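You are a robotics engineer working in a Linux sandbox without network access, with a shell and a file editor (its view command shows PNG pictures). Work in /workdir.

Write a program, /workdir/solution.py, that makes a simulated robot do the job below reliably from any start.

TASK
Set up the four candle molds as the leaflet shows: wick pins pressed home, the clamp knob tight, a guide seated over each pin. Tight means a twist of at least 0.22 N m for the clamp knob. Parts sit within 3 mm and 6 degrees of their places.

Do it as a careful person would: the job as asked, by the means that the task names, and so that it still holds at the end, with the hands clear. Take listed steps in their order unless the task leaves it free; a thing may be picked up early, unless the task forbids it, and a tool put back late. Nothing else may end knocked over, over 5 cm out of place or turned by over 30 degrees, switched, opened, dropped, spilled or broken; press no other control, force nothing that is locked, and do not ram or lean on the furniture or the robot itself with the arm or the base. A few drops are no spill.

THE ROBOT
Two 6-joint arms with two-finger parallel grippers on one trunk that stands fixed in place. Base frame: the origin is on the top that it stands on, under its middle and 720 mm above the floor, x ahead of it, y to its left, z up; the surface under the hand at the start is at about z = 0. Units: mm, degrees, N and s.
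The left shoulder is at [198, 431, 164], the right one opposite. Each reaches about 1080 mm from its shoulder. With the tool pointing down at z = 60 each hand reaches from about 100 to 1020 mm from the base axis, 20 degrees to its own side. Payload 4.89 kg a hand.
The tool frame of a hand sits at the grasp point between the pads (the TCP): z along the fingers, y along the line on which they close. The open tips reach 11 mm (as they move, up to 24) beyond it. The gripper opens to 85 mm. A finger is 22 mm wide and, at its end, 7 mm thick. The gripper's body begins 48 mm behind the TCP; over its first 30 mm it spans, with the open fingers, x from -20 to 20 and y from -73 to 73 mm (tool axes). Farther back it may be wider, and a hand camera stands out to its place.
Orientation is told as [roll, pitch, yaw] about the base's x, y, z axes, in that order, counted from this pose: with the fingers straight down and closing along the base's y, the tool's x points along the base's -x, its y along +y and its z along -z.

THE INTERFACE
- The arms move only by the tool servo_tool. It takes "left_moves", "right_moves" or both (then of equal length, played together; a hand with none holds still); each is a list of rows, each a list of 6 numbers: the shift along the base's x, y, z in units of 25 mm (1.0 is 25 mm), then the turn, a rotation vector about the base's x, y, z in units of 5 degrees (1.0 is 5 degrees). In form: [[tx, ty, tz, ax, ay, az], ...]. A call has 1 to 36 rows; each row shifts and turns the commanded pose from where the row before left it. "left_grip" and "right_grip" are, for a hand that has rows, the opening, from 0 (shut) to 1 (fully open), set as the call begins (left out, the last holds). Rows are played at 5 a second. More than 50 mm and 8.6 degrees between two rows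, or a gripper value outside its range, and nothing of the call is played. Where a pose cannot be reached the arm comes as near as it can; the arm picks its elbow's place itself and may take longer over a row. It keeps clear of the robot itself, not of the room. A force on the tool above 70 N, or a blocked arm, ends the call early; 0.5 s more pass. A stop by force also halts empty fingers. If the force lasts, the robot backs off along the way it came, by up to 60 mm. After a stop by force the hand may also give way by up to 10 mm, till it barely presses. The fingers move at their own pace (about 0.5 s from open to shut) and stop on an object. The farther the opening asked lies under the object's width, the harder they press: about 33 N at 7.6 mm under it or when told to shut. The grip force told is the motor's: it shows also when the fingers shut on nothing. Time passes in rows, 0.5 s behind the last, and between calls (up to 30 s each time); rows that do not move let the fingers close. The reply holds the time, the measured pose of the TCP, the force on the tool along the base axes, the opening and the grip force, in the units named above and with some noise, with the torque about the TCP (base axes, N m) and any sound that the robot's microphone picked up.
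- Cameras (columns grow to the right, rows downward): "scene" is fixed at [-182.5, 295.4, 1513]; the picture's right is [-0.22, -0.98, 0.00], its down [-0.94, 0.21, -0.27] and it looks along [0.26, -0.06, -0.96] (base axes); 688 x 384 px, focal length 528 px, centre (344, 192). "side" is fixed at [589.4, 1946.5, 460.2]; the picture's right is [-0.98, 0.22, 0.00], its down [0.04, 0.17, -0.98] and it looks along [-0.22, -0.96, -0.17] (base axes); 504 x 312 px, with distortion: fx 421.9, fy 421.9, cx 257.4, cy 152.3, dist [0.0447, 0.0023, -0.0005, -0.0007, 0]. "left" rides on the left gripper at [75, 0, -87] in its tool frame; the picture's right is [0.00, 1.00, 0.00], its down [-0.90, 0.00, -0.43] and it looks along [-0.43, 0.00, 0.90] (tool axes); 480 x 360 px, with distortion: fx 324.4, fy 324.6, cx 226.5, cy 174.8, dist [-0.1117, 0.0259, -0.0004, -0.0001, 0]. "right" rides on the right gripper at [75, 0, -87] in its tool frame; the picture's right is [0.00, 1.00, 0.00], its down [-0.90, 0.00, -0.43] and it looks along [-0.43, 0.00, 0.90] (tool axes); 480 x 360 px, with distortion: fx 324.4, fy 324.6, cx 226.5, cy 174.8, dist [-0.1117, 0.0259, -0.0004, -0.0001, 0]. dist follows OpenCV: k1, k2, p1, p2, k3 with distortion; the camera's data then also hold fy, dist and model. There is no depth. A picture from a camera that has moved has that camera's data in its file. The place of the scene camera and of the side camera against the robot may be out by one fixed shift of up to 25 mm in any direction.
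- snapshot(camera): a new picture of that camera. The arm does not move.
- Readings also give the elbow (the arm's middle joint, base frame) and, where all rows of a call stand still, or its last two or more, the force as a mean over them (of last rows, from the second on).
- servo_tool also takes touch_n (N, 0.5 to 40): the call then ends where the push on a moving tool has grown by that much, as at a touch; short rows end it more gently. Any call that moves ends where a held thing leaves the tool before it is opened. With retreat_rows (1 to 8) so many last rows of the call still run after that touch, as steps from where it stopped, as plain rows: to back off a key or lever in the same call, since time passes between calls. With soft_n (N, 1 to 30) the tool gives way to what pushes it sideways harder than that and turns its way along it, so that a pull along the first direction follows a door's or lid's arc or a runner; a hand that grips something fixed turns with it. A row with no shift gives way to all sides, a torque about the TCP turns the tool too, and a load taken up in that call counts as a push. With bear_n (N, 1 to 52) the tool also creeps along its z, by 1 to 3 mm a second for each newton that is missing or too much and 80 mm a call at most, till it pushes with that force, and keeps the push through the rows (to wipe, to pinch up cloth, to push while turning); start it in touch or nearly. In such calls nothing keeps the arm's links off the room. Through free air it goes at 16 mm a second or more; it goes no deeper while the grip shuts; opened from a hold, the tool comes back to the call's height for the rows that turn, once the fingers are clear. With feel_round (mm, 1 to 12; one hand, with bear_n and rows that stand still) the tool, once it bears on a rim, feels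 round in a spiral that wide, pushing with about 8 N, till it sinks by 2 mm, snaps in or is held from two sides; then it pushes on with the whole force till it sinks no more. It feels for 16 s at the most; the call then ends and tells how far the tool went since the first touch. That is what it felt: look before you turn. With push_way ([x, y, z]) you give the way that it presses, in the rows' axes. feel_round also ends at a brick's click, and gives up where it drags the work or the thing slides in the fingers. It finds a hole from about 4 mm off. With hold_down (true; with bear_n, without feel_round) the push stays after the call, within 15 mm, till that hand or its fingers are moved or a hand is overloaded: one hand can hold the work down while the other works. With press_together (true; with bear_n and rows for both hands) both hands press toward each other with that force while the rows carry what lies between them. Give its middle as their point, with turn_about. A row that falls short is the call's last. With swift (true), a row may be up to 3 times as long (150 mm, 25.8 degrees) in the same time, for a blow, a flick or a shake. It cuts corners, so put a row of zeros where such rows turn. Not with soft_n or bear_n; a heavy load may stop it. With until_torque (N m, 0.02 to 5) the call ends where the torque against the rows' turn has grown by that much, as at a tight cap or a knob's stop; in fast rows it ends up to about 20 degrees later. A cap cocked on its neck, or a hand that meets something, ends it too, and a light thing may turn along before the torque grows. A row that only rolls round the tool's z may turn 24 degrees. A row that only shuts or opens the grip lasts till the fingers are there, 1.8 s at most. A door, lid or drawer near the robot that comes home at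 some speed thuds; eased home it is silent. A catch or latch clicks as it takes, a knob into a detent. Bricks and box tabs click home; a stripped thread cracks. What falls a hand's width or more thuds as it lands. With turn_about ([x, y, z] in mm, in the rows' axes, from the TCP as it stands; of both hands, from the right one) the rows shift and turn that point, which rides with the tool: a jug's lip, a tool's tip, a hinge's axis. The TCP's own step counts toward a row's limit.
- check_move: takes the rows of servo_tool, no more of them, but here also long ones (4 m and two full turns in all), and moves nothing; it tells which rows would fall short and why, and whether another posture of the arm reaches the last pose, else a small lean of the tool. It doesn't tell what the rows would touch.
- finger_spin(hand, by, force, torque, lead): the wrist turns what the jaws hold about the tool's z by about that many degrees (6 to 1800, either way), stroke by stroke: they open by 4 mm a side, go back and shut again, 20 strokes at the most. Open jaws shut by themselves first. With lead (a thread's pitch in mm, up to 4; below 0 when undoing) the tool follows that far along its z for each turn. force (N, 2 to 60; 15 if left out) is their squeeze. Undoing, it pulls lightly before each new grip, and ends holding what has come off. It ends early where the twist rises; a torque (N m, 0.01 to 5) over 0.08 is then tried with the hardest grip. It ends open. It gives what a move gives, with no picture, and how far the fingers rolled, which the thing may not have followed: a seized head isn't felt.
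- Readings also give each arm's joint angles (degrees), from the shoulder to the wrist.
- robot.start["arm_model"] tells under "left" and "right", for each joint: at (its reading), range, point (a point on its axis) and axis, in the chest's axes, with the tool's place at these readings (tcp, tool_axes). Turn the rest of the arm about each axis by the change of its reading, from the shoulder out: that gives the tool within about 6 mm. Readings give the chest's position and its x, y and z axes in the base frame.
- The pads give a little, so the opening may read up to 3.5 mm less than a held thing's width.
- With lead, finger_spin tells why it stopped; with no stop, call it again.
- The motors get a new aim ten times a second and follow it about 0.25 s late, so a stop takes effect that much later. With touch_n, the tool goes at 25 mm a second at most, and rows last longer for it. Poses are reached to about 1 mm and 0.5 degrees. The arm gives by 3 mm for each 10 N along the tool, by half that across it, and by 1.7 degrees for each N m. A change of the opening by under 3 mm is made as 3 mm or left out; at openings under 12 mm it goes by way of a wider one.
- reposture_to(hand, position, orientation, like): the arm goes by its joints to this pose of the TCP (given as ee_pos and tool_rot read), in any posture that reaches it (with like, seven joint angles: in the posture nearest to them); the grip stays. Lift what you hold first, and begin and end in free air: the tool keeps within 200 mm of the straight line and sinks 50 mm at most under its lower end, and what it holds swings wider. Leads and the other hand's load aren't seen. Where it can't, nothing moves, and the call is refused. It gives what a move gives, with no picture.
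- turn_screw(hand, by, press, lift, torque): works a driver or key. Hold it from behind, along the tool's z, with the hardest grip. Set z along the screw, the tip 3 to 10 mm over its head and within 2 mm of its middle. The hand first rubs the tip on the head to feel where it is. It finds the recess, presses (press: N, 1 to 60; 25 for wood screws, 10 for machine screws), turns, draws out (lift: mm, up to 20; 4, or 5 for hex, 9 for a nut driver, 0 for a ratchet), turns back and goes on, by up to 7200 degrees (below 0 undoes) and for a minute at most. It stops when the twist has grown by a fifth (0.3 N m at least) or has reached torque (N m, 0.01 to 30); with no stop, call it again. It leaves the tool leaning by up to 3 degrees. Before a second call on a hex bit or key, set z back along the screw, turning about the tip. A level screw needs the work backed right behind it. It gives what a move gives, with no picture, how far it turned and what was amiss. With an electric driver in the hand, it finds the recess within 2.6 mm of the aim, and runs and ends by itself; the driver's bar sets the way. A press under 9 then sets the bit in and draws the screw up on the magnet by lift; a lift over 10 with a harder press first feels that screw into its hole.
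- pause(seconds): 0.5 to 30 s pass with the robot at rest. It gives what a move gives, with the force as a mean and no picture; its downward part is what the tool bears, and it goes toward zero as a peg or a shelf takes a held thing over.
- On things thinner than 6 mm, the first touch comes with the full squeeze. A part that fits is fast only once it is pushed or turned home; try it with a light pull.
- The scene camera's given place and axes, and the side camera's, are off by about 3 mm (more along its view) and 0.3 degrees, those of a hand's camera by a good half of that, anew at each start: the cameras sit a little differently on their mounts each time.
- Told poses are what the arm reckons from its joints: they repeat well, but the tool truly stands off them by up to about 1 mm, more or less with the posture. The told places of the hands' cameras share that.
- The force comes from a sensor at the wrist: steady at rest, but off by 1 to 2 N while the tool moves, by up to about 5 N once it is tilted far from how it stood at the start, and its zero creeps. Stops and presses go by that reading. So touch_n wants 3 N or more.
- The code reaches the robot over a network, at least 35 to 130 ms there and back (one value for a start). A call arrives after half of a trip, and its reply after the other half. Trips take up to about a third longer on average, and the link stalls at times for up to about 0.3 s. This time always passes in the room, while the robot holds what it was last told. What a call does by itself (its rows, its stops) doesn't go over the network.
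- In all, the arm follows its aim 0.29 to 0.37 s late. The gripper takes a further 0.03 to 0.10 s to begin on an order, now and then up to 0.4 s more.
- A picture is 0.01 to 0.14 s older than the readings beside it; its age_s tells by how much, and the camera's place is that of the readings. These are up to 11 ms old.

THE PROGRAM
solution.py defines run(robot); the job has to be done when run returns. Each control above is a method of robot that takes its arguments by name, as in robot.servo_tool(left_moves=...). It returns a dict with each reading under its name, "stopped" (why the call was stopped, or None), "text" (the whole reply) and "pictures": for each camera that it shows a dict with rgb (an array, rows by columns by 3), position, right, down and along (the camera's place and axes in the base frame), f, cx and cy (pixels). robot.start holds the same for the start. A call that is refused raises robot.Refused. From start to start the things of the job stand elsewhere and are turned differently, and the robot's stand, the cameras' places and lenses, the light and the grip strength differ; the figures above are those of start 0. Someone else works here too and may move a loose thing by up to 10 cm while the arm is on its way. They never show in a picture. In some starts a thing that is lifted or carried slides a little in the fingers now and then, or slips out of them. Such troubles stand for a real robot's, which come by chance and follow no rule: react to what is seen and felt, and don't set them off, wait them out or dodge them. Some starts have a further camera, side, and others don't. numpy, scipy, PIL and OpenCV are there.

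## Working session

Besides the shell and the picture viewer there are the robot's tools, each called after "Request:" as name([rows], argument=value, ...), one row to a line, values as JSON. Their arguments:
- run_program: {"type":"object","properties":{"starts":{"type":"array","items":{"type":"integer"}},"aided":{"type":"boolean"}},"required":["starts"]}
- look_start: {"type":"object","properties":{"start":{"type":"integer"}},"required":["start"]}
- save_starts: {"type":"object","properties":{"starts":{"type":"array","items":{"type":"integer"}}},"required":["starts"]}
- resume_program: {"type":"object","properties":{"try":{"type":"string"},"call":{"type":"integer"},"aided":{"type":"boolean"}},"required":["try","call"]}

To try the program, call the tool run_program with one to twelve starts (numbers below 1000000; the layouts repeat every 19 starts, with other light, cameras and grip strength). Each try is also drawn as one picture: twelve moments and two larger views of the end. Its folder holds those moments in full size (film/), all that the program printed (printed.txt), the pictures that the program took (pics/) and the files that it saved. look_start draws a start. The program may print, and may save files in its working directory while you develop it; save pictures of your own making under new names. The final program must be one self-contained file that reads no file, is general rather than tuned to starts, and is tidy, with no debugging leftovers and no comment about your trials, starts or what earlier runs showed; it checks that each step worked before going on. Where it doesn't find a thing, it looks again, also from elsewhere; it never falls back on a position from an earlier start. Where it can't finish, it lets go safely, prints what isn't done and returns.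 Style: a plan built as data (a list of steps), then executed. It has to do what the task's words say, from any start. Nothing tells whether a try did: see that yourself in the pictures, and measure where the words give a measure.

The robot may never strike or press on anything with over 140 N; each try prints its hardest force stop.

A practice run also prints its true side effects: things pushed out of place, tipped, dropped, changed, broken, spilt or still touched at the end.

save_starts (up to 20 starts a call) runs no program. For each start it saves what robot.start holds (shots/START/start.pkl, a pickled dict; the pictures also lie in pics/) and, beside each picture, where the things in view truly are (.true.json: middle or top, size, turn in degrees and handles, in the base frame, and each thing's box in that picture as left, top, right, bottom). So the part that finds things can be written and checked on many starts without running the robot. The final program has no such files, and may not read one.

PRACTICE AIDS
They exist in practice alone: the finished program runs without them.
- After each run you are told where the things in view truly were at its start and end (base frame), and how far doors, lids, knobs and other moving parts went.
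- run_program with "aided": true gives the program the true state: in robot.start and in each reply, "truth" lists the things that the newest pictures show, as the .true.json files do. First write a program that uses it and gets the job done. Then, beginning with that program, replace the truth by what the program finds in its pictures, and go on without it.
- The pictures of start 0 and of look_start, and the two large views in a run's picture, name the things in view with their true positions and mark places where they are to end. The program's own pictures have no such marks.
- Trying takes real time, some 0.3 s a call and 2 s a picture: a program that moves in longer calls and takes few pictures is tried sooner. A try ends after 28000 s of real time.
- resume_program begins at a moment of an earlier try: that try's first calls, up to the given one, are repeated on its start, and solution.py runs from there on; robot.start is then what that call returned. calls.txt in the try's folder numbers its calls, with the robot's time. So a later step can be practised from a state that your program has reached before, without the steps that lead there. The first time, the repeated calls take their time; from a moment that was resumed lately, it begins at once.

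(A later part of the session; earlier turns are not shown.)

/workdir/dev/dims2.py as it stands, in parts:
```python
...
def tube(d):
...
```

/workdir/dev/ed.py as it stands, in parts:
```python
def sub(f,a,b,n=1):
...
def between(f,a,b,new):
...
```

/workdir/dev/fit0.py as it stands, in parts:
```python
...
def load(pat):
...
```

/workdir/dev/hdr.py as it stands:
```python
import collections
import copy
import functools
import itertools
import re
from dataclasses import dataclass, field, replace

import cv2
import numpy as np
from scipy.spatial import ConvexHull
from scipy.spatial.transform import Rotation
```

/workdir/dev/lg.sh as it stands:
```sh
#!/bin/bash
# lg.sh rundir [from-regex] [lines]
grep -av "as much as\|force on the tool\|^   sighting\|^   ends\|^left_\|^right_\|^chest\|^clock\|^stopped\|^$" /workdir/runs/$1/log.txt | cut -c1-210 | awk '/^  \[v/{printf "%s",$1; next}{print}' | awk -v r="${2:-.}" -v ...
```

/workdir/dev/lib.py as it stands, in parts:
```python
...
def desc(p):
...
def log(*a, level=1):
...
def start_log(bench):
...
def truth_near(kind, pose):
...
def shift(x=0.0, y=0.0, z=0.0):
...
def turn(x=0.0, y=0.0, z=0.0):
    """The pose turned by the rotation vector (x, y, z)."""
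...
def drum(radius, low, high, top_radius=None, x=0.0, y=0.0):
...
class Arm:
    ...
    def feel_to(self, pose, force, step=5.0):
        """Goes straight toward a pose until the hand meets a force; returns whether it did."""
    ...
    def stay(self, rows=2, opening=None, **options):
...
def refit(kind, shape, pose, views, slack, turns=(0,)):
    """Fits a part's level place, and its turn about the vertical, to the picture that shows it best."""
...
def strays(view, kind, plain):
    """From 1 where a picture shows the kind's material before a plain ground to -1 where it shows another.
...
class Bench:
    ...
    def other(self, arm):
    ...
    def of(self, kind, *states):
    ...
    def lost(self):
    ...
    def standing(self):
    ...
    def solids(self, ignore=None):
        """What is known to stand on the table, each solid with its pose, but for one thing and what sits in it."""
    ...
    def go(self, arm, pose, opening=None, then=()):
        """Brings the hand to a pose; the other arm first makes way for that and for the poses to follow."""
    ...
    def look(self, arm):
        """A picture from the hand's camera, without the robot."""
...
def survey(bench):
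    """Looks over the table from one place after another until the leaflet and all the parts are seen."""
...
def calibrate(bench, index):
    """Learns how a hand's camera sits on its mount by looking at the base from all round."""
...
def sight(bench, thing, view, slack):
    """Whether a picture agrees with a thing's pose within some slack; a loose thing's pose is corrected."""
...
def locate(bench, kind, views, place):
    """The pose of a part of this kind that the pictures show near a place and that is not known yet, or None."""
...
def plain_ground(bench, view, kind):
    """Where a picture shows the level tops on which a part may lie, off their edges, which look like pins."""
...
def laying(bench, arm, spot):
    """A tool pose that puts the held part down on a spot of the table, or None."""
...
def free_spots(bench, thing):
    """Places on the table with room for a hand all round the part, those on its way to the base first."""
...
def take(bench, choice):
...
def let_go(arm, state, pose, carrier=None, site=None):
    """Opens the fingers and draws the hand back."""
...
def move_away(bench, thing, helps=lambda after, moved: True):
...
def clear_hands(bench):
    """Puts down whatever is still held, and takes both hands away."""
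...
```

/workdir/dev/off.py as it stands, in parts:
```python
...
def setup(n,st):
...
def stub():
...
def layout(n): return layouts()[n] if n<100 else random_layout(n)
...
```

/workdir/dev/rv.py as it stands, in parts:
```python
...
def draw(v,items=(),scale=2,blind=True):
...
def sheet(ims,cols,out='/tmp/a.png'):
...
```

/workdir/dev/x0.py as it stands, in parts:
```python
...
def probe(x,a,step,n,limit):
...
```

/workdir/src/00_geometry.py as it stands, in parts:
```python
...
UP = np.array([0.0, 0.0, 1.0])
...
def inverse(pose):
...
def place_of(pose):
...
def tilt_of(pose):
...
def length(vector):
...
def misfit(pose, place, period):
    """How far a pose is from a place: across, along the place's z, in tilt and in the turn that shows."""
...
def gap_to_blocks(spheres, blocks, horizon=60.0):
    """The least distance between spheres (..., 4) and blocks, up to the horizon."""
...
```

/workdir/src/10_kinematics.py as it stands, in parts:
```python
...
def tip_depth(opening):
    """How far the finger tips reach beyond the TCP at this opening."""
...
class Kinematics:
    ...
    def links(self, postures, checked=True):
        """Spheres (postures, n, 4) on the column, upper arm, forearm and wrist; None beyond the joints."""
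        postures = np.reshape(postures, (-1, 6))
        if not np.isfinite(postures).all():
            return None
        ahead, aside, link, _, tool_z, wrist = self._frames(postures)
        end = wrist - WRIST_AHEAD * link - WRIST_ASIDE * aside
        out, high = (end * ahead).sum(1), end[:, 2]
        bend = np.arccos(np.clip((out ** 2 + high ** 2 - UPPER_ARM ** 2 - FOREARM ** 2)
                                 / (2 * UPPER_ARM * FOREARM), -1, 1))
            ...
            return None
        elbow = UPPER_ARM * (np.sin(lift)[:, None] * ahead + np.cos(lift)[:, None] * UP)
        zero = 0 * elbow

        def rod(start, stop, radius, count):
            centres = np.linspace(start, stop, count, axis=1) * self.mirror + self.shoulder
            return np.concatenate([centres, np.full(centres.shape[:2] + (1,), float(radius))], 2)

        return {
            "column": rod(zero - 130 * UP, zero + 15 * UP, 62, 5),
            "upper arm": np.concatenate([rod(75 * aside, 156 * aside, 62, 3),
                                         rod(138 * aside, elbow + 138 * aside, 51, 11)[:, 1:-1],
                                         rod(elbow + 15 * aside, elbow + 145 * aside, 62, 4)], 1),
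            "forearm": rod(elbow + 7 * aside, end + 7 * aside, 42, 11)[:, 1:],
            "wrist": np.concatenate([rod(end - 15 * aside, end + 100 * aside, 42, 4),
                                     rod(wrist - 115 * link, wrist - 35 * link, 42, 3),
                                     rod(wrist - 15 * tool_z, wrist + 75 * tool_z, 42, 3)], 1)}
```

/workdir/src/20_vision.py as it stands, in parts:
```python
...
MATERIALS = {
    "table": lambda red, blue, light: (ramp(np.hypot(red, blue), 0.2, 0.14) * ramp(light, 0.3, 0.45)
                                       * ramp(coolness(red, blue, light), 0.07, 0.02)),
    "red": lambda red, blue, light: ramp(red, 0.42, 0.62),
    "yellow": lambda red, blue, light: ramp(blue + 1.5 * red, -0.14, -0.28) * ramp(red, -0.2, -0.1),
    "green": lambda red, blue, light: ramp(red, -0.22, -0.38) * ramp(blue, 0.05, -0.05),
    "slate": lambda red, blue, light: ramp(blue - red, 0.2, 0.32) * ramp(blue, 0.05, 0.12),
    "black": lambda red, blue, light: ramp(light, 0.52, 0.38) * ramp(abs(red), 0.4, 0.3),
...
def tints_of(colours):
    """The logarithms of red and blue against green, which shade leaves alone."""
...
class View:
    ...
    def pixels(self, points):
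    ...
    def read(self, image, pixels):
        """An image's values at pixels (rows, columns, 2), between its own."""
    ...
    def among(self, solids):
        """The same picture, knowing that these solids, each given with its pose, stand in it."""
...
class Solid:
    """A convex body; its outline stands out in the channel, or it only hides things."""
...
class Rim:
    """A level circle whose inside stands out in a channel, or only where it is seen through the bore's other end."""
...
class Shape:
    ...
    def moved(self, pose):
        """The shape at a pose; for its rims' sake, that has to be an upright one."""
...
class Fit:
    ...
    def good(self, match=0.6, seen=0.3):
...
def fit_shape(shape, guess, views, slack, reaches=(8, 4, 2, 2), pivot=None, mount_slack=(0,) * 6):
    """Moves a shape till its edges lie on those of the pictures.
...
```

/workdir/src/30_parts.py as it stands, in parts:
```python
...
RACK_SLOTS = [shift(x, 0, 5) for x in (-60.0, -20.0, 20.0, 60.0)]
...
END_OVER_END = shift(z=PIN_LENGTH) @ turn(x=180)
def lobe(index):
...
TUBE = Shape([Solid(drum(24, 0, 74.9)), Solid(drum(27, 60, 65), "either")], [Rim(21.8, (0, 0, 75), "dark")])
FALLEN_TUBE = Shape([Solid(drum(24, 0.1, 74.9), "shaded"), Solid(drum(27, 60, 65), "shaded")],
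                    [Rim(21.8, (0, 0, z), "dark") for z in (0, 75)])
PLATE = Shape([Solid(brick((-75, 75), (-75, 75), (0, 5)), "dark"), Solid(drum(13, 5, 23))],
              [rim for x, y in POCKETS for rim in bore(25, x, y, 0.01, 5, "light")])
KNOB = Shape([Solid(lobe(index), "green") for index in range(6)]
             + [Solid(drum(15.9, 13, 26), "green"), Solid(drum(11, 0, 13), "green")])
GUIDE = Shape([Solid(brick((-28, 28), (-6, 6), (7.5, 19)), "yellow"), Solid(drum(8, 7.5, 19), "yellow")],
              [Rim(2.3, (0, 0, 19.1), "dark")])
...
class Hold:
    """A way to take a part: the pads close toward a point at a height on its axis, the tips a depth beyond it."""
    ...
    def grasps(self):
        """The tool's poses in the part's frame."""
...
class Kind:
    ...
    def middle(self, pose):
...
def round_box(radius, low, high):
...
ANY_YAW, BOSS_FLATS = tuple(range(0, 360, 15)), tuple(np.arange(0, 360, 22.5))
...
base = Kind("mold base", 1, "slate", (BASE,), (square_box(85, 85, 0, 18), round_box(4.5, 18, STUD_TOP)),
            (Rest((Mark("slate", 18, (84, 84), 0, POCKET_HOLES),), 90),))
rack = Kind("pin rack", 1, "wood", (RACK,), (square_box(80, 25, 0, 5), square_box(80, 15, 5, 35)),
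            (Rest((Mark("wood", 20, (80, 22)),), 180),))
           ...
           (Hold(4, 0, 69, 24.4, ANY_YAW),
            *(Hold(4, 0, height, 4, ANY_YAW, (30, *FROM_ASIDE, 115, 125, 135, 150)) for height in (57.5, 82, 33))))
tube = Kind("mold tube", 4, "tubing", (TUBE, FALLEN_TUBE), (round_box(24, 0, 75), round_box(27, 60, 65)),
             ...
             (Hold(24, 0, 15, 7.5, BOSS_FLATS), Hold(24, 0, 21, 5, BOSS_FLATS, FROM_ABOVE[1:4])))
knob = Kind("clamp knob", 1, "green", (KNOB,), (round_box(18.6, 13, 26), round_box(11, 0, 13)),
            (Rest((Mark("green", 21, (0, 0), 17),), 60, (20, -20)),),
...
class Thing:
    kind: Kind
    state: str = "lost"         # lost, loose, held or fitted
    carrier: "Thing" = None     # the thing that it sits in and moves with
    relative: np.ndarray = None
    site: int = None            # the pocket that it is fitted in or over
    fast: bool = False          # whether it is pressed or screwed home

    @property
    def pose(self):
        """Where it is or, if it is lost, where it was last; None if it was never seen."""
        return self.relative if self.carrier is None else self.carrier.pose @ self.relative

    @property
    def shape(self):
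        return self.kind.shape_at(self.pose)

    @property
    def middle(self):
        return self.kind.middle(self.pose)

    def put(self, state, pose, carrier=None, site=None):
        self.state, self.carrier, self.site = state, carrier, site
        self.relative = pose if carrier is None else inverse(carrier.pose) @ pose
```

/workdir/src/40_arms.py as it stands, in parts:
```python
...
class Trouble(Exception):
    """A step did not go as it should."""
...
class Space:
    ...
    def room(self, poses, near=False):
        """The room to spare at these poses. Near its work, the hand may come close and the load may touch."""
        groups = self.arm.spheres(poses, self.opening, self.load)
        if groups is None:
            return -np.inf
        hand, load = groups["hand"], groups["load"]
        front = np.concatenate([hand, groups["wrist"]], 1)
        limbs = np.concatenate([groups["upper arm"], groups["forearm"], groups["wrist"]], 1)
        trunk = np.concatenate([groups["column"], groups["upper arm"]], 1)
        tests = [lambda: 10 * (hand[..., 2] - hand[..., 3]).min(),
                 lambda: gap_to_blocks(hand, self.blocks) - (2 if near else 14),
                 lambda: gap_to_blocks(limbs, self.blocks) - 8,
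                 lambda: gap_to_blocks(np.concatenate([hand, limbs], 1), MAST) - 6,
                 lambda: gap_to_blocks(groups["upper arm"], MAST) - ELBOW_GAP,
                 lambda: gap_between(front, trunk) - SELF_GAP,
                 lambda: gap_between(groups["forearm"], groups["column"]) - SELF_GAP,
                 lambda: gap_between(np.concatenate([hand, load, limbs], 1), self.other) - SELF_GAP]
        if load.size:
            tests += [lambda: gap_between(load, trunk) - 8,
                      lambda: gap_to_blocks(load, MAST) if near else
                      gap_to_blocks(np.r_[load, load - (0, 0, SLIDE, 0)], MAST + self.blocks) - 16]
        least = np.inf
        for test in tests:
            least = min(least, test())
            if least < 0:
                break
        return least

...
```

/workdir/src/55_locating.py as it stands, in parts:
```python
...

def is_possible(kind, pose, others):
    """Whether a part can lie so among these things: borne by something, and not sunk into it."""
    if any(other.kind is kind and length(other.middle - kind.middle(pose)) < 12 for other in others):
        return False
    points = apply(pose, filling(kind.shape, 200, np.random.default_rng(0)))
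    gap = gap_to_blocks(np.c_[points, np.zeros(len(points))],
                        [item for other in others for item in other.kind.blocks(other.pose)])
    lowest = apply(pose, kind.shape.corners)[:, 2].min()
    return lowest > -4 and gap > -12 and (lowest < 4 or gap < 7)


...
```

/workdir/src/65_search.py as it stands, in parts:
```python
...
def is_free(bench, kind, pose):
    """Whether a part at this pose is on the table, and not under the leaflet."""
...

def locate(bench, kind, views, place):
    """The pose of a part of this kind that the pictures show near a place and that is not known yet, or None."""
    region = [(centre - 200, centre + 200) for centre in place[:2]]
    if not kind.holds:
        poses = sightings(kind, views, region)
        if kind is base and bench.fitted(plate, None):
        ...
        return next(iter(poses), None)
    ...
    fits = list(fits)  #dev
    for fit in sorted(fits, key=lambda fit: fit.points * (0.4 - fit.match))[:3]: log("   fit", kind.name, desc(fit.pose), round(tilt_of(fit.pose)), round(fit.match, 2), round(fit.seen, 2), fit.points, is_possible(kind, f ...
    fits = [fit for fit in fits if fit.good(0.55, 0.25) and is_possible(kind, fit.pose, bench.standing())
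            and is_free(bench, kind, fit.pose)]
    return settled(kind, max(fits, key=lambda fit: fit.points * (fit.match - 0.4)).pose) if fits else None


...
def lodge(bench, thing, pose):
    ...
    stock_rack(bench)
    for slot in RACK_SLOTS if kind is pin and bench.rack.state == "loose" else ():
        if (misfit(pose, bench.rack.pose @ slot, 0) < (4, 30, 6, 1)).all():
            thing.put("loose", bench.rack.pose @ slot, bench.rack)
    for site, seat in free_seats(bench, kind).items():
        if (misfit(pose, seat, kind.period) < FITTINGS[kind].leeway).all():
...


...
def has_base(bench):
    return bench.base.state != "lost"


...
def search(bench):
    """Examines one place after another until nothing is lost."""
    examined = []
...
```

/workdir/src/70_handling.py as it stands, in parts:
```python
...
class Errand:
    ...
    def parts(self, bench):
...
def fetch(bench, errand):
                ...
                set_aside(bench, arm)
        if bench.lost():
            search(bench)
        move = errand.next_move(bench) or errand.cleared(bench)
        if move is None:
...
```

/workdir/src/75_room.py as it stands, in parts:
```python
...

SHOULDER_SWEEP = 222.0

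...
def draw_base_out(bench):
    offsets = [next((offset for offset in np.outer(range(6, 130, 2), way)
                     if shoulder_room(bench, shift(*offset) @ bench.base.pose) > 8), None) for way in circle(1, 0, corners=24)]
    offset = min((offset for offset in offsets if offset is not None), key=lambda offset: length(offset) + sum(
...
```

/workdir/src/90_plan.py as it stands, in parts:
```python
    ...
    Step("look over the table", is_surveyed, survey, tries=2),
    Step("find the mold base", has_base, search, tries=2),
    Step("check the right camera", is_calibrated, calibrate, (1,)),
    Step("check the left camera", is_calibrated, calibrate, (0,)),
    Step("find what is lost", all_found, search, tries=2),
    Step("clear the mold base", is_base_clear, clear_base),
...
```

```bash
cd /workdir/dev; ./r <<'E'
import pickle,glob,numpy as np
for run,name,n in (('038_start108','clamp knob',56),('038_start101','clamp plate',80)):
    seen=set()
    for f in sorted(glob.glob(f'/workdir/runs/{run}/v*.pkl'))[-n:]:
        d=pickle.load(open(f,'rb'))
        for t in d['truth'] or []:
            if t['name']==name:
                k=(tuple(np.round(np.array(t['centre'])/4)*4),round(t['tilt']/5)*5)
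                if k not in seen: seen.add(k); print(run,f[-8:-4],t['centre'],t['tilt'],t['yaw'])
E
cd ..; F='sight rubber\|sight mold base\|sight pin r\|sight mold t'; dev/lg.sh 038_start101 "INJECT clamp plate" 200 | grep -v "$F" | cut -c1-150 | head -44
```

```text
038_start101 v041 [403.0, -256.0, 12.0] 0 -17.0
038_start101 v067 [336.0, 48.0, 21.0] 8 15.0
038_start101 v079 [344.0, -210.0, 12.0] 0 0.0
038_start101 v081 [364.0, -75.0, 24.0] 10 0.0
   INJECT clamp plate (334.4 116.9 160.7 | -0.0 -0.2 92.7)
!! lay on the clamp plate: the clamp plate has left the right hand
== find what is lost 800 real 837 cpu 30
  examine [300. 160. 172.]
  sight clamp knob (-0.3 -1.3 0.0 | 0.0 0.0 0.1) 0.75 1.0
  sight pin guide (0.0 0.0 0.0 | 0.0 0.0 0.0) 0.0 0.94
  sight pin guide (0.0 0.0 0.0 | 0.0 0.0 0.0) 0.0 1.0
  sight pin guide (0.0 0.0 0.0 | 0.0 0.0 0.0) 0.0 1.0
!! the pin guide is not where it should be
   backed clamp plate 9261 [0.23 0.21 0.21]
   fit clamp plate (336.7 49.1 9.8 | 7.6 0.0 14.7) 8 0.85 0.76 1114 True
   fit clamp plate (336.9 48.5 14.8 | -172.4 0.0 14.7) 172 0.85 0.76 1114 False
   fit clamp plate (272.1 192.2 102.3 | -179.8 -0.5 6.4) 180 0.36 0.72 1248 True
  found clamp plate (336.7 49.1 10.0 | 7.6 0.0 14.7) 8 TRUE off [-1.  0. -0.] tilt 8
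   fit pin guide (224.3 227.1 109.5 | 169.6 23.3 -141.2) 155 0.25 0.48 103 False
   fit pin guide (306.5 240.3 112.4 | 161.9 28.1 141.6) 147 0.19 0.64 137 False
   fit pin guide (234.6 146.6 113.0 | -169.6 21.5 -29.7) 156 0.15 0.6 126 False
[v071[v072  examine [408. -64.   0.]
[v073[v074[v075[v076  sight clamp plate (-0.3 0.2 -0.0 | -0.0 0.0 0.1) 0.76 0.92
  sight clamp knob (-0.2 0.5 0.0 | 0.0 0.0 -0.7) 0.71 1.0
  sight pin guide (-0.1 -0.3 0.0 | 0.0 0.0 -0.2) 0.91 1.0
   backed pin guide 383 [0.62 0.58 0.56]
   fit pin guide (405.8 -55.0 -0.0 | -1.4 -0.1 108.7) 1 0.97 0.99 208 True
   fit pin guide (405.8 -55.0 -0.0 | 1.4 0.1 -71.4) 1 0.97 0.99 208 True
   fit pin guide (405.7 -55.0 -0.1 | 1.3 0.1 -71.3) 1 0.97 0.99 208 True
  found pin guide (405.8 -55.0 0.0 | 0.0 0.0 108.7) 0 TRUE off [-1. -0.  0.] tilt 0
== lay on the clamp plate 903 real 934 cpu 39
take clamp plate left (337.5 45.2 41.3 | -7.1 2.9 -142.9) 0 48.0 [0. 0. 1.] 903.2
[v077  sight clamp plate (0.7 -0.6 0.1 | 0.0 -0.0 -0.1) 0.7 0.8
[v078  sight clamp plate (-0.1 -0.2 0.0 | -0.0 0.0 0.0) 0.7 0.69
  closed 24.0 27.4 [ 0.06  0.9  -0.02] (338.8 44.7 40.6 | -7.1 3.0 -142.7)
set aside (345.0 -210.0 0.0 | -0.0 0.0 0.0) (345.5 -209.8 30.9 | -0.0 0.1 -157.3)
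  put at (344.5 -209.8 0.4 | -0.1 0.1 -0.0)
take clamp plate right (344.5 -209.8 31.6 | 0.0 0.0 22.5) 0 48.0 [0. 0. 1.] 892.8
[v079  sight clamp plate (0.3 -0.1 0.0 | 0.0 0.0 0.1) 0.99 0.8
[v080  sight clamp plate (-0.2 0.3 0.0 | 0.0 0.0 0.0) 0.91 0.71
  closed 24.0 26.5 [0.45 0.26 0.57] (344.2 -209.6 32.2 | 0.2 0.0 22.8)
   INJECT clamp plate (370.0 -81.8 161.2 | 0.1 0.2 2.5)
!! lay on the clamp plate: the clamp plate has left the right hand
== find what is lost 995 real 1026 cpu 42
  examine [363. -14. 173.]
[v081[v082[v083[v084  sight clamp knob (0.3 0.2 0.0 | 0.0 0.0 0.4) 0.78 1.0
  sight pin guide (0.1 -0.0 0.0 | 0.0 0.0 -0.3) 0.67 0.98
  sight pin guide (-0.5 0.2 0.0 | 0.0 0.0 -0.4) 0.45 1.0
```

View /workdir/runs/038_start108/film.png

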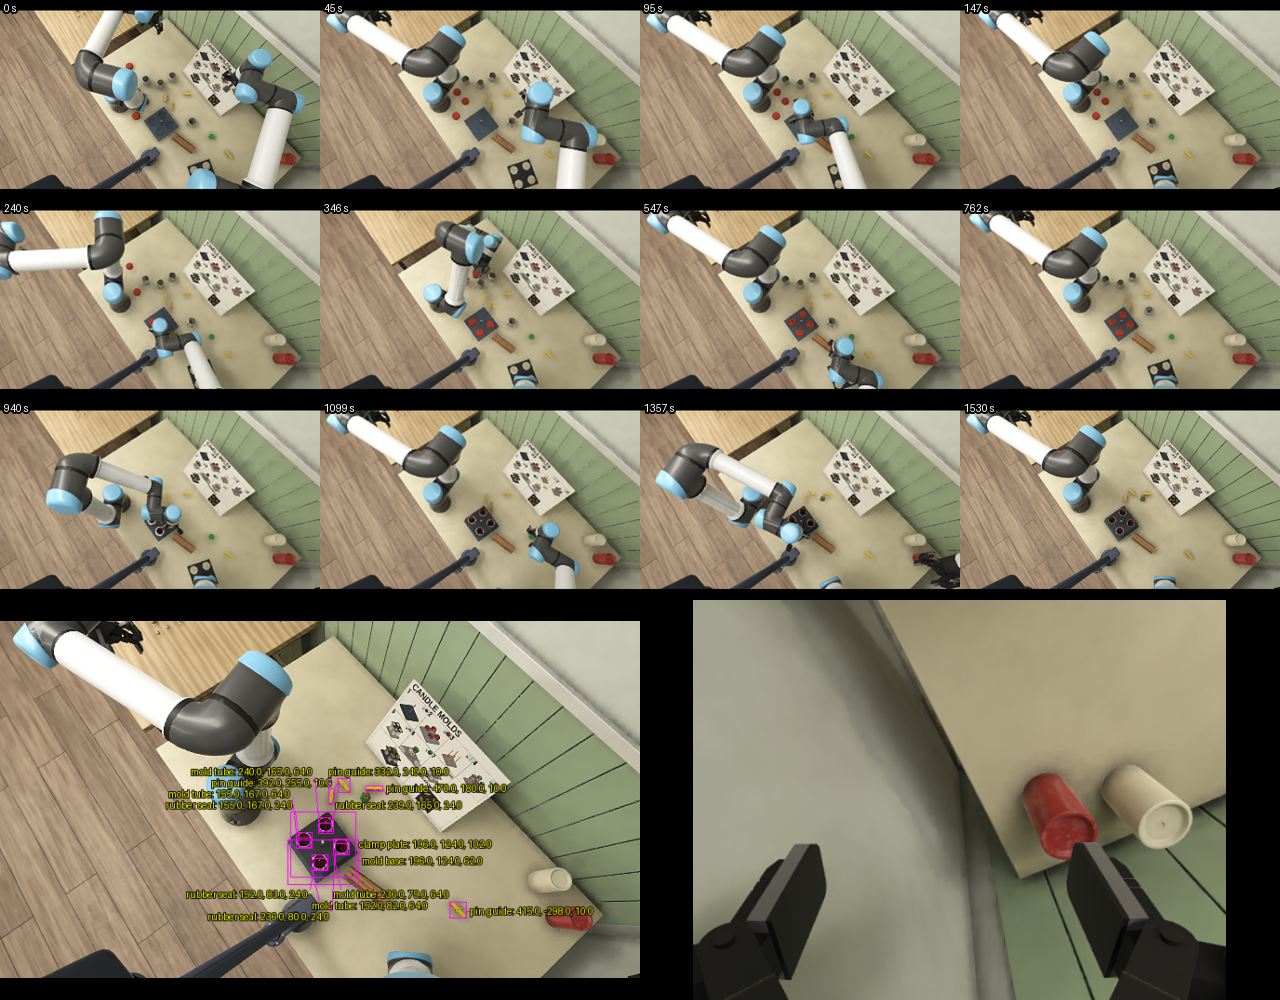

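```bash
cd /workdir/dev; ./r <<'E'
from rv import *
ims=[]
for i in (89,90,91,92):
    b,arm,v=load('038_start108',i)
    v2=v.among(b.solids()); im=strays(v2,knob,plain_ground(b,v2,knob))
    p=v.pixels(np.array([424,172,12.])).astype(int); 
    def crop(a): 
        a=cv2.copyMakeBorder(a,80,80,80,80,0); return cv2.resize(a[p[1]+20:p[1]+140,p[0]+20:p[0]+140],None,fx=2.5,fy=2.5,interpolation=cv2.INTER_CUBIC)
    ims.append(np.vstack([crop(np.clip(v.colours*170,0,255).astype(np.uint8)[...,::-1].copy()),crop(cv2.cvtColor(((im+1)*127).astype(np.uint8),cv2.COLOR_GRAY2BGR))]))
    c=cv2.GaussianBlur(v.colours,(0,0),.7); g=(c[...,1]-c[...,0]); w=np.zeros_like(g); w[max(p[1]-60,0):p[1]+60,max(p[0]-60,0):p[0]+60]=1
    ix=(g*w)>0.5*(g*w).max(); print(arm.name,np.percentile(tints_of(c)[ix],(10,50,90),axis=0).round(2).tolist(),c[ix].mean(0))
sheet(ims,4)
E
```

```text
left [[-0.79, -0.46], [-0.68, -0.39], [-0.52, -0.34]] [0.23 0.46 0.3 ]
left [[-0.67, -0.38], [-0.58, -0.3], [-0.42, -0.23]] [0.3  0.54 0.4 ]
left [[-0.8, -0.42], [-0.7, -0.39], [-0.55, -0.34]] [0.28 0.57 0.38]
left [[-0.53, -0.33], [-0.48, -0.22], [-0.34, -0.17]] [0.35 0.55 0.44]
```

View /tmp/a.png

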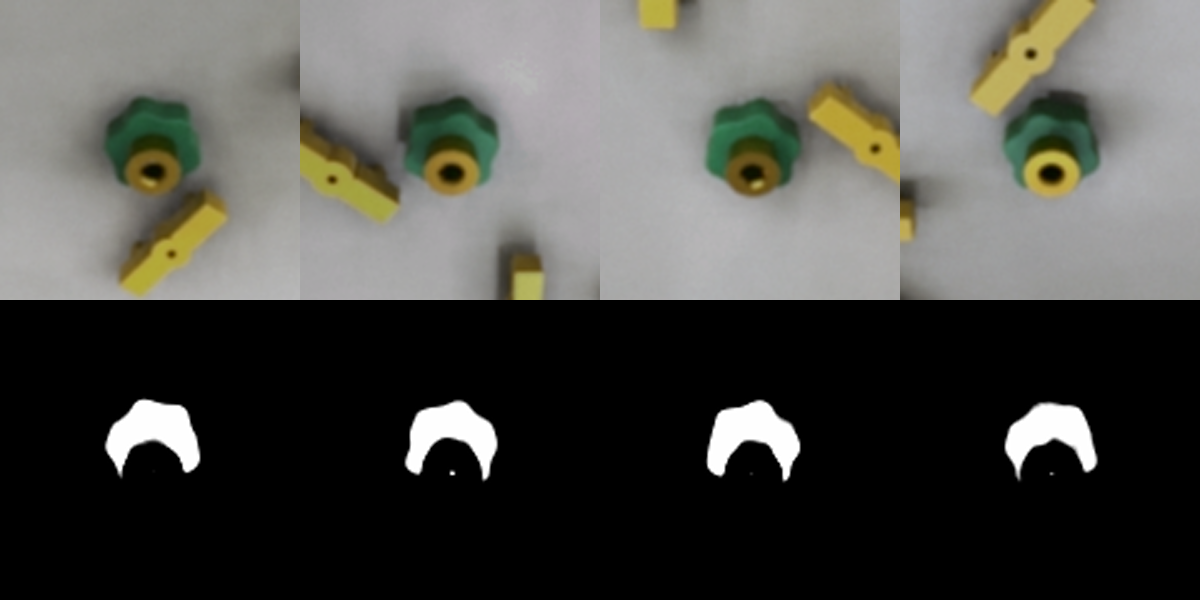

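```bash
cd /workdir; cp -r src src_ctx10; cd dev; ./r <<'E'
from ed import *
sub('30_parts.py','''                    [Rim(21.8, (0, 0, z), "dark") for z in (0, 75)])''','''                    [Rim(22.05, (0, 0, z), "either") for z in (0, 75)])''')
sub('30_parts.py','''Solid(drum(11, 0, 13), "green")])''','''Solid(drum(11, 0, 13), "yellow")])''')
sub('30_parts.py','''knob = Kind("clamp knob", 1, "green",''','''knob = Kind("clamp knob", 1, "green or brass",''')
sub('20_vision.py','''    "slate": lambda''','''    "green or brass": lambda *colour: np.maximum(MATERIALS["green"](*colour), 0.5 * MATERIALS["yellow"](*colour)),
    "slate": lambda''')
E
./build.sh; ./r <<'E'
from rv import *
import lib
L=[load('038_start108',i) for i in (89,90,91,92)]; b=L[-1][0]; vs=[l[2].among(b.solids()) for l in L]
P=shift(424,172,26)@turn(x=180)
for rh,hh in ((11,13),(10,13),(9,13),(10,14),(10,12)):
    sh=Shape(KNOB.solids[:7]+[Solid(drum(rh,13-hh,13),'yellow')],[Rim(4,(0,0,13-hh-.01),'dark')])
    f=max((fit_shape(sh,P@turn(z=a),vs,(6,6,2,2,2,15),(10,6,4,2,2)) for a in (0,20,40)),key=lambda f:f.match)
    print(rh,hh,desc(f.pose),round(f.match,2))
    if (rh,hh)==(10,13):
        ims=[]
        for v in vs:
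            im=draw(v,[(sh,f.pose)],scale=4)[::-1,::-1]; p=(v.pixels(np.array([424,172,12.]))*4).astype(int); ims.append(cv2.copyMakeBorder(im,200,200,200,200,0)[p[1]+50:p[1]+350,p[0]+50:p[0]+350])
        sheet(ims,4)
p=locate(b,knob,[l[2] for l in L],np.array([424,172,0.])); print(p is not None and desc(p))
E
```

```text
11 13 (423.9 172.6 26.9 | 179.9 -0.4 -42.9) 0.64
10 13 (424.0 172.2 27.2 | -179.6 -0.0 -42.0) 0.79
9 13 (423.9 172.2 27.1 | 179.4 -0.6 17.4) 0.75
10 14 (424.0 172.1 26.8 | -179.7 -0.5 17.3) 0.77
10 12 (424.0 172.2 27.6 | -179.7 -0.2 -42.4) 0.8
   fit clamp knob (424.1 172.2 27.0 | -178.4 0.3 16.9) 178 0.75 1.0 240 True
   fit clamp knob (424.1 172.1 27.2 | 178.9 1.3 -102.8) 178 0.76 1.0 238 True
   fit clamp knob (424.2 172.2 27.2 | 178.7 0.7 -103.6) 179 0.76 1.0 237 True
(424.1 172.2 27.0 | -178.4 0.3 16.9)
```

View /tmp/a.png

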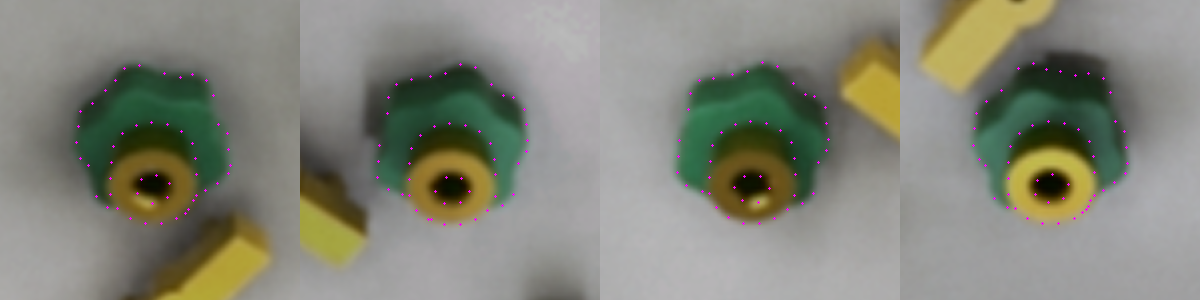

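```bash
cd /workdir/dev; ./r <<'E'
from rv import *
import re as RE
res=collections.defaultdict(list)
KS={'green11':Shape(KNOB.solids[:7]+[Solid(drum(11,0,13),'green')]),'yellow':Shape(KNOB.solids[:7]+[Solid(drum(9.8,0,13),'yellow')]),'none':Shape(KNOB.solids[:7]+[Solid(drum(9.8,0,13))])}
TS={r:Shape(TUBE.solids,[Rim(r,(0,0,75),'dark')]) for r in (21.8,22.05)}
for d in sorted(glob.glob('/workdir/runs/03[68]_*')):
    run=d.split('/')[-1]; txt=open(d+'/log.txt').read()
    for name,kind,S in (('clamp knob',knob,KS),('mold tube',tube,TS)):
        for m in list(RE.finditer(r'take %s \w+ \([^)]*\) 0 .*\n  \[v(\d+).*\n  sight.*\n  \[v(\d+)'%name,txt))[:1]:
            for j in (1,2):
                b,arm,v=load(run,int(m[j])); t=min(b.of(kind,'loose'),key=lambda t:length(t.middle-place_of(arm.pose))); v=v.among(b.solids(t))
                for k,sh in S.items(): res[name,j,k].append(refit(kind,sh,t.pose,[v],4).match)
for k,x in res.items(): print(k,len(x),np.percentile(x,(0,20,50)).round(2))
E
```

```text
('clamp knob', 1, 'green11') 16 [0.83 0.84 0.86]
('clamp knob', 1, 'yellow') 16 [0.81 0.83 0.86]
('clamp knob', 1, 'none') 16 [0.81 0.83 0.86]
('clamp knob', 2, 'green11') 16 [0.75 0.77 0.81]
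('clamp knob', 2, 'yellow') 16 [0.76 0.78 0.79]
('clamp knob', 2, 'none') 16 [0.8  0.81 0.83]
('mold tube', 1, 21.8) 18 [0.75 0.79 0.82]
('mold tube', 1, 22.05) 18 [0.79 0.82 0.84]
('mold tube', 2, 21.8) 18 [0.74 0.8  0.83]
('mold tube', 2, 22.05) 18 [0.7  0.74 0.77]
```

```bash
cd /workdir/dev; ./r <<'E'
from ed import *
between('30_parts.py','KNOB = Shape(','GUIDE = Shape(','''KNOB_HEAD = Shape([Solid(lobe(index), "green") for index in range(6)] + [Solid(drum(15.9, 13, 26), "green")])
KNOB = KNOB_HEAD + Shape([Solid(drum(9.8, 0, 13))])
FALLEN_KNOB = KNOB_HEAD + Shape([Solid(drum(9.8, 0, 13), "yellow")], [Rim(4.0, (0, 0, -0.01), "dark")])
''')
sub('30_parts.py','''"green or brass", (KNOB,), (round_box(18.6, 13, 26), round_box(11, 0, 13)),''','''"green or brass", (KNOB, FALLEN_KNOB), (round_box(18.6, 13, 26), round_box(10, 0, 13)),''')
sub('30_parts.py','''for height in (57.5, 82, 33))))''','''for height in (57.5, 82, 33, 103, 12))))''')
sub('30_parts.py','''# lost, loose, held or fitted''','''# lost, missing (searched for in vain), loose, held or fitted''')
# shoulder cap
sub('10_kinematics.py','''        return {
            "column"''','''        cap = [186 * aside + 38 * (np.cos(angle) * ahead - np.sin(angle) * UP) for angle in np.radians(range(0, 181, 30))]
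        return {
            "shoulder cap": np.concatenate([rod(point, point, 24, 1) for point in cap], 1),
            "column"''')
sub('10_kinematics.py','''on the column, upper arm, forearm and wrist; None''','''on each of the arm's parts; None''')
sub('40_arms.py','''lambda: gap_to_blocks(limbs, self.blocks) - 8,''','''lambda: gap_to_blocks(np.concatenate([limbs, groups["shoulder cap"]], 1), self.blocks) - 8,''')
sub('75_room.py','SHOULDER_SWEEP = 222.0','SHOULDER_SWEEP = 233.0')
sub('75_room.py','''shift(*offset) @ bench.base.pose) > 8), None)''','''shift(*offset) @ bench.base.pose) > 7), None)''')
# pins back in the rack
sub('65_search.py','''def locate(bench, kind, views, place):''','''def slot_of(bench, kind, pose):
    """The place in the rack that a pin stands in, either end up; None for any other part or pose."""
    slots = [bench.rack.pose @ slot for slot in RACK_SLOTS] if kind is pin and bench.rack.state == "loose" else []
    return next((slot for slot in slots for end in (pose, pose @ END_OVER_END)
                 if (misfit(end, slot, 0) < (4, 30, 6, 1)).all()), None)


def locate(bench, kind, views, place):''')
sub('65_search.py','''    fits = [fit for fit in fits if fit.good(0.55, 0.25) and is_possible(kind, fit.pose, bench.standing())
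            and is_free(bench, kind, fit.pose)]
''','''    others = bench.standing()
    fits = [fit for fit in fits if fit.good(0.55, 0.25) and is_free(bench, kind, fit.pose) and not is_known(kind, fit.pose, others)
            and (is_borne(kind, fit.pose, others) or slot_of(bench, kind, fit.pose) is not None)]
''')
sub('65_search.py','''fit.points, is_possible(kind''','''fit.points, is_borne(kind''')
sub('55_locating.py','''def is_possible(kind, pose, others):
    """Whether a part can lie so among these things: borne by something, and not sunk into it."""
    if any(other.kind is kind and length(other.middle - kind.middle(pose)) < 12 for other in others):
        return False
''','''def is_known(kind, pose, others):
    return any(other.kind is kind and length(other.middle - kind.middle(pose)) < 12 for other in others)


def is_borne(kind, pose, others):
    """Whether a part can lie so among these things: on something, and not sunk into it."""
''')
sub('65_search.py','''    for slot in RACK_SLOTS if kind is pin and bench.rack.state == "loose" else ():
        if (misfit(pose, bench.rack.pose @ slot, 0) < (4, 30, 6, 1)).all():
            thing.put("loose", bench.rack.pose @ slot, bench.rack)
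''','''    if (slot := slot_of(bench, kind, pose)) is not None:
        thing.put("loose", slot, bench.rack)
''')
# missing things
sub('65_search.py','''    return bench.base.state != "lost"''','''    return bench.base.state == "loose"''')
sub('65_search.py','''    """Examines one place after another until nothing is lost."""''','''    """Examines one place after another until nothing is lost; what doesn't turn up is missing till it is needed."""''')
sub('65_search.py','''    if bench.lost():
        raise Trouble("not found: " + ", ".join(thing.kind.name for thing in bench.lost()))''','''    for thing in bench.lost():
        print(f"The {thing.kind.name} is missing.")
        thing.put("missing", thing.pose)


def search_again(bench):
    for thing in bench.things:
        if thing.state == "missing":
            thing.put("lost", thing.pose)
    search(bench)''')
sub('70_handling.py','''        if bench.lost():
            search(bench)
''','''        if not errand.parts(bench):
            search_again(bench)
        elif bench.lost():
            search(bench)
''')
sub('90_plan.py','''has_base, search, tries=2''','''has_base, search_again, tries=2''')
sub('90_plan.py','''all_found, search, tries=2''','''all_found, search''')
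E
./build.sh; grep -n "is_possible" *.py | grep -v "^lib"; OMP_NUM_THREADS=1 timeout 560 python3 off.py 7 12 11 10 16 5 6 18 1 14 2>&1 | cut -c1-230
```

```text
7 ok guL2 > DRAW10 seL seR seL seL1 > seL piL piL piR piR tuL tuL tuL tuL1 > tuL plR1 > plR knL guL guL guR guL2 > guR rows 878s cpu 49s
12 ok DRAW12 seL seR seL seL1 > seL piL piL piR piR tuL tuL tuL tuL1 > tuL plR1 > plR knR guR guR guR guR1 > guR rows 794s cpu 43s
11 ok seR seL seL seR piR piR piR1 piR1 tuR tuL tuL tuL plR knR guR guR guR guR rows 751s cpu 29s
10 ok seL seR seL seL1 > seL piR piR piR piR tuR tuL tuL tuL plR1 > plL knR guR guL guL guL rows 812s cpu 35s
16 ok seR seL seL seR piR piR piR piR tuL tuL tuL tuR plR knR guL guR guR guR1 > guR rows 754s cpu 31s
5 ok seL seL seL1 > seL tuL > seL1 > seL piL piL piR piR tuL tuL tuL tuL1 > tuL plR1 > plR knL guL guR guR2 > guL guL2 > guL rows 889s cpu 74s
6 ok seR seR seL seL1 > seL piL piR piR piR tuL tuL tuL tuL1 > tuL plR knL guL guL guR guL2 > guL rows 777s cpu 30s
18 ok seR seL seL seL piL piL piR piR tuL tuR tuL tuL1 > tuL plR knL guL guL guR guR1 > guR rows 747s cpu 22s
1 ok seL seL seR seL1 > seL piR piR piR piR tuL tuL tuL tuL plR1 > plR knR guR guR guR guR rows 749s cpu 23s
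14 ok seL seR seL seL piR piR piR piR tuL tuR tuL tuL2 > tuL plR1 > plR knR guR guR guR guR2n > guR rows 769s cpu 23s
```

```bash
cd /workdir; cat > dev/probe.py <<'E'
def swing(bench,arm,tag):
    v=bench.look(arm); pose=arm.pose@arm.grip; pads=arm.pose@shift(z=tip_depth(arm.opening)-arm.hold.depth)
    fs=[fit_shape(FALLEN_TUBE,pads@turn(y=a)@inverse(pads)@pose,[v],(4,1,4,0,8,0),(10,6,3,2,2),pads) for a in (0,-15,15,-30,30)]
    f=max(fs,key=lambda f:f.match)
    print(tag,desc(inverse(pads)@f.pose@inverse(pose)@pads),round(f.match,2),arm.opening,arm.reply[arm.name+'_finger_force'],truth_near(tube,pose),'model tilt',round(tilt_of(pose)))
def run(robot):
    bench=Bench(robot); start_log(bench); survey(bench); calibrate(bench,0)
    thing=next(t for t in bench.of(tube,'loose') if tilt_of(t.pose)>45)
    for h,lean in ((33,55),(40,68),(38,58),(33,55),(40,68)):
      try:
        if bench.lost(): search(bench)
        hold=Hold(48,36,h,10,ANY_YAW,(lean,))
        object.__setattr__(tube,'holds',tube.holds[:5]+(hold,))
        c=next((c for c,_,_ in grasps(bench,thing,(hold,),12) if c.arm.name=='left'),None)
        if c is None: print('no grasp',h,lean); continue
        arm=c.arm; take(bench,c); swing(bench,arm,'%d/%d lifted'%(h,lean))
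        goal=next((g for g in (laying(bench,arm,s) for s in itertools.islice(free_spots(bench,thing),15)) if g is not None),None)
        if goal is None: print('no goal')
        else:
            bench.go(arm,shift(z=25)@goal); swing(bench,arm,'   upright')
            arm.stay(25); swing(bench,arm,'   5 s on')
        bench.go(arm,shift(z=25)@arm.source); arm.feel_to(shift(z=-3)@arm.source,4.0,2.0); let_go(arm,'lost',arm.pose@arm.grip)
      except Trouble as e: print(e)
    clear_hands(bench)
E
dev/build.sh dev/probe.py
```

```text
(no output)
```

Request:
run_program(starts=[14,33,52], aided=true)

```text
start 14: the program ran to its end; ended at 98 s after 53 calls; force stops 0; side effects: none; picture: runs/039_start14/film.png
truly, at the start (base frame, mm): mold base middle [275.0, 0.0, 62.0], turned -90.0 degrees; rubber seal middle [445.0, 99.0, 12.0], turned 20.0 degrees; mold tube middle [365.0, -231.0, 38.0], turned -96.0 degrees; pin guide middle [582.0, -341.0, 10.0], turned -151.0 degrees; rubber seal middle [127.0, -6.0, 12.0], turned 112.0 degrees; mold tube middle [299.0, 341.0, 26.0], turned -104.0 degrees; pin guide middle [437.0, -334.0, 10.0], turned -41.0 degrees; rubber seal middle [243.0, 196.0, 12.0], turned 100.0 degrees; mold tube middle [395.0, 207.0, 38.0], turned 95.0 degrees; pin guide middle [132.0, -141.0, 10.0], turned -107.0 degrees; rubber seal middle [429.0, 468.0, 12.0], turned -53.0 degrees; mold tube middle [291.0, 392.0, 38.0], turned 152.0 degrees; pin guide middle [472.0, -79.0, 10.0], turned -134.0 degrees; clamp plate middle [276.0, -484.0, 12.0], turned 48.0 degrees; wick pin middle [229.0, -145.0, 63.0], turned -93.0 degrees; wick pin middle [225.0, -225.0, 63.0], turned -93.0 degrees
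truly, at the end (base frame, mm): mold base middle [275.0, 0.0, 62.0], turned -90.0 degrees; rubber seal middle [445.0, 99.0, 12.0], turned 20.0 degrees; mold tube middle [365.0, -231.0, 38.0], turned -96.0 degrees; pin guide middle [582.0, -341.0, 10.0], turned -151.0 degrees; rubber seal middle [127.0, -6.0, 12.0], turned 112.0 degrees; mold tube middle [299.0, 341.0, 26.0], turned -104.0 degrees; pin guide middle [437.0, -334.0, 10.0], turned -41.0 degrees; rubber seal middle [243.0, 196.0, 12.0], turned 100.0 degrees; mold tube middle [395.0, 207.0, 38.0], turned 95.0 degrees; pin guide middle [132.0, -141.0, 10.0], turned -107.0 degrees; rubber seal middle [429.0, 468.0, 12.0], turned -53.0 degrees; mold tube middle [291.0, 392.0, 38.0], turned 152.0 degrees; pin guide middle [472.0, -79.0, 10.0], turned -134.0 degrees; clamp plate middle [276.0, -484.0, 12.0], turned 48.0 degrees; wick pin middle [229.0, -145.0, 63.0], turned -93.0 degrees; wick pin middle [225.0, -225.0, 63.0], turned -93.0 degrees
no grasp 33 55
no grasp 40 68
no grasp 38 58
no grasp 33 55
no grasp 40 68

start 33: the program ran to its end; ended at 96 s after 52 calls; force stops 0; side effects: none; picture: runs/039_start33/film.png
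truly, at the start (base frame, mm): mold base middle [275.0, 0.0, 62.0], turned -90.0 degrees; rubber seal middle [445.0, 99.0, 12.0], turned 20.0 degrees; mold tube middle [365.0, -231.0, 38.0], turned -96.0 degrees; pin guide middle [582.0, -341.0, 10.0], turned -151.0 degrees; rubber seal middle [127.0, -6.0, 12.0], turned 112.0 degrees; mold tube middle [299.0, 341.0, 26.0], turned -104.0 degrees; pin guide middle [437.0, -334.0, 10.0], turned -41.0 degrees; rubber seal middle [243.0, 196.0, 12.0], turned 100.0 degrees; mold tube middle [395.0, 207.0, 38.0], turned 95.0 degrees; pin guide middle [132.0, -141.0, 10.0], turned -107.0 degrees; rubber seal middle [429.0, 468.0, 12.0], turned -53.0 degrees; mold tube middle [291.0, 392.0, 38.0], turned 152.0 degrees; pin guide middle [472.0, -79.0, 10.0], turned -134.0 degrees; clamp plate middle [276.0, -484.0, 12.0], turned 48.0 degrees; wick pin middle [229.0, -145.0, 63.0], turned -93.0 degrees; wick pin middle [227.0, -185.0, 63.0], turned -93.0 degrees
truly, at the end (base frame, mm): mold base middle [275.0, 0.0, 62.0], turned -90.0 degrees; rubber seal middle [445.0, 99.0, 12.0], turned 20.0 degrees; mold tube middle [365.0, -231.0, 38.0], turned -96.0 degrees; pin guide middle [582.0, -341.0, 10.0], turned -151.0 degrees; rubber seal middle [127.0, -6.0, 12.0], turned 112.0 degrees; mold tube middle [299.0, 341.0, 26.0], turned -104.0 degrees; pin guide middle [437.0, -334.0, 10.0], turned -41.0 degrees; rubber seal middle [243.0, 196.0, 12.0], turned 100.0 degrees; mold tube middle [395.0, 207.0, 38.0], turned 95.0 degrees; pin guide middle [132.0, -141.0, 10.0], turned -107.0 degrees; rubber seal middle [429.0, 468.0, 12.0], turned -53.0 degrees; mold tube middle [291.0, 392.0, 38.0], turned 152.0 degrees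; pin guide middle [472.0, -79.0, 10.0], turned -134.0 degrees; clamp plate middle [276.0, -484.0, 12.0], turned 48.0 degrees; wick pin middle [229.0, -145.0, 63.0], turned -93.0 degrees; wick pin middle [227.0, -185.0, 63.0], turned -93.0 degrees
no grasp 33 55
no grasp 40 68
no grasp 38 58
no grasp 33 55
no grasp 40 68

start 52: the program ran to its end; ended at 96 s after 51 calls; force stops 0; side effects: none; picture: runs/039_start52/film.png
truly, at the start (base frame, mm): mold base middle [275.0, 0.0, 62.0], turned -90.0 degrees; rubber seal middle [445.0, 99.0, 12.0], turned 20.0 degrees; mold tube middle [365.0, -231.0, 38.0], turned -96.0 degrees; pin guide middle [582.0, -341.0, 10.0], turned -151.0 degrees; rubber seal middle [127.0, -6.0, 12.0], turned 112.0 degrees; mold tube middle [299.0, 341.0, 26.0], turned -104.0 degrees; pin guide middle [437.0, -334.0, 10.0], turned -41.0 degrees; rubber seal middle [243.0, 196.0, 12.0], turned 100.0 degrees; mold tube middle [395.0, 207.0, 38.0], turned 95.0 degrees; pin guide middle [132.0, -141.0, 10.0], turned -107.0 degrees; rubber seal middle [429.0, 468.0, 12.0], turned -53.0 degrees; mold tube middle [291.0, 392.0, 38.0], turned 152.0 degrees; pin guide middle [472.0, -79.0, 10.0], turned -134.0 degrees; clamp plate middle [276.0, -484.0, 12.0], turned 48.0 degrees; wick pin middle [229.0, -145.0, 63.0], turned -93.0 degrees; clamp knob middle [437.0, -267.0, 13.0], turned -4.0 degrees
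truly, at the end (base frame, mm): mold base middle [275.0, 0.0, 62.0], turned -90.0 degrees; rubber seal middle [445.0, 99.0, 12.0], turned 20.0 degrees; mold tube middle [365.0, -231.0, 38.0], turned -96.0 degrees; pin guide middle [582.0, -341.0, 10.0], turned -151.0 degrees; rubber seal middle [127.0, -6.0, 12.0], turned 112.0 degrees; mold tube middle [299.0, 341.0, 26.0], turned -104.0 degrees; pin guide middle [437.0, -334.0, 10.0], turned -41.0 degrees; rubber seal middle [243.0, 196.0, 12.0], turned 100.0 degrees; mold tube middle [395.0, 207.0, 38.0], turned 95.0 degrees; pin guide middle [132.0, -141.0, 10.0], turned -107.0 degrees; rubber seal middle [429.0, 468.0, 12.0], turned -53.0 degrees; mold tube middle [291.0, 392.0, 38.0], turned 152.0 degrees; pin guide middle [472.0, -79.0, 10.0], turned -134.0 degrees; clamp plate middle [276.0, -484.0, 12.0], turned 48.0 degrees; wick pin middle [229.0, -145.0, 63.0], turned -93.0 degrees; clamp knob middle [437.0, -267.0, 13.0], turned -4.0 degrees
no grasp 33 55
no grasp 40 68
no grasp 38 58
no grasp 33 55
no grasp 40 68
```

```bash
cd /workdir; python3 - <<'E'
p='/workdir/dev/probe.py'; s=open(p).read()
s=s.replace("    for h,lean in","    move_away(bench,min((t for t in bench.of(tube,'loose') if t is not thing),key=lambda t:length(t.middle-thing.middle)),lambda after,moved: length(moved.middle-thing.middle)>190)\n    for h,lean in")
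open(p,'w').write(s)
E
dev/build.sh dev/probe.py; cd dev; ./r <<'E'
from off import *
stub(); b=setup(14,layout(14))
thing=next(t for t in b.of(tube,'loose') if tilt_of(t.pose)>45)
move_away(b,min((t for t in b.of(tube,'loose') if t is not thing),key=lambda t:length(t.middle-thing.middle)),lambda after,moved: length(moved.middle-thing.middle)>190)
for h,lean in ((33,55),(40,68),(38,58)):
    print([c.arm.name for c,_,_ in grasps(b,thing,(Hold(48,36,h,10,ANY_YAW,(lean,)),),12)])
E
```

```text
take mold tube left (291.1 392.4 70.6 | 0.0 0.0 90.0) 0 78.0 [0. 0. 1.] 0.0
  closed 53.5 0.1 [0. 0. 0.] (291.1 392.4 70.6 | 0.0 0.0 90.0)
set aside (480.0 195.0 -0.1 | 0.0 0.0 -45.0) (480.0 195.0 70.5 | 0.0 0.0 45.0)
  put at (480.0 195.0 -5.1 | 0.0 0.0 -45.0)
['left', 'left', 'left', 'left', 'left', 'right', 'right', 'right', 'right', 'right']
['left', 'left', 'right', 'right']
['left', 'left', 'right', 'right']
```

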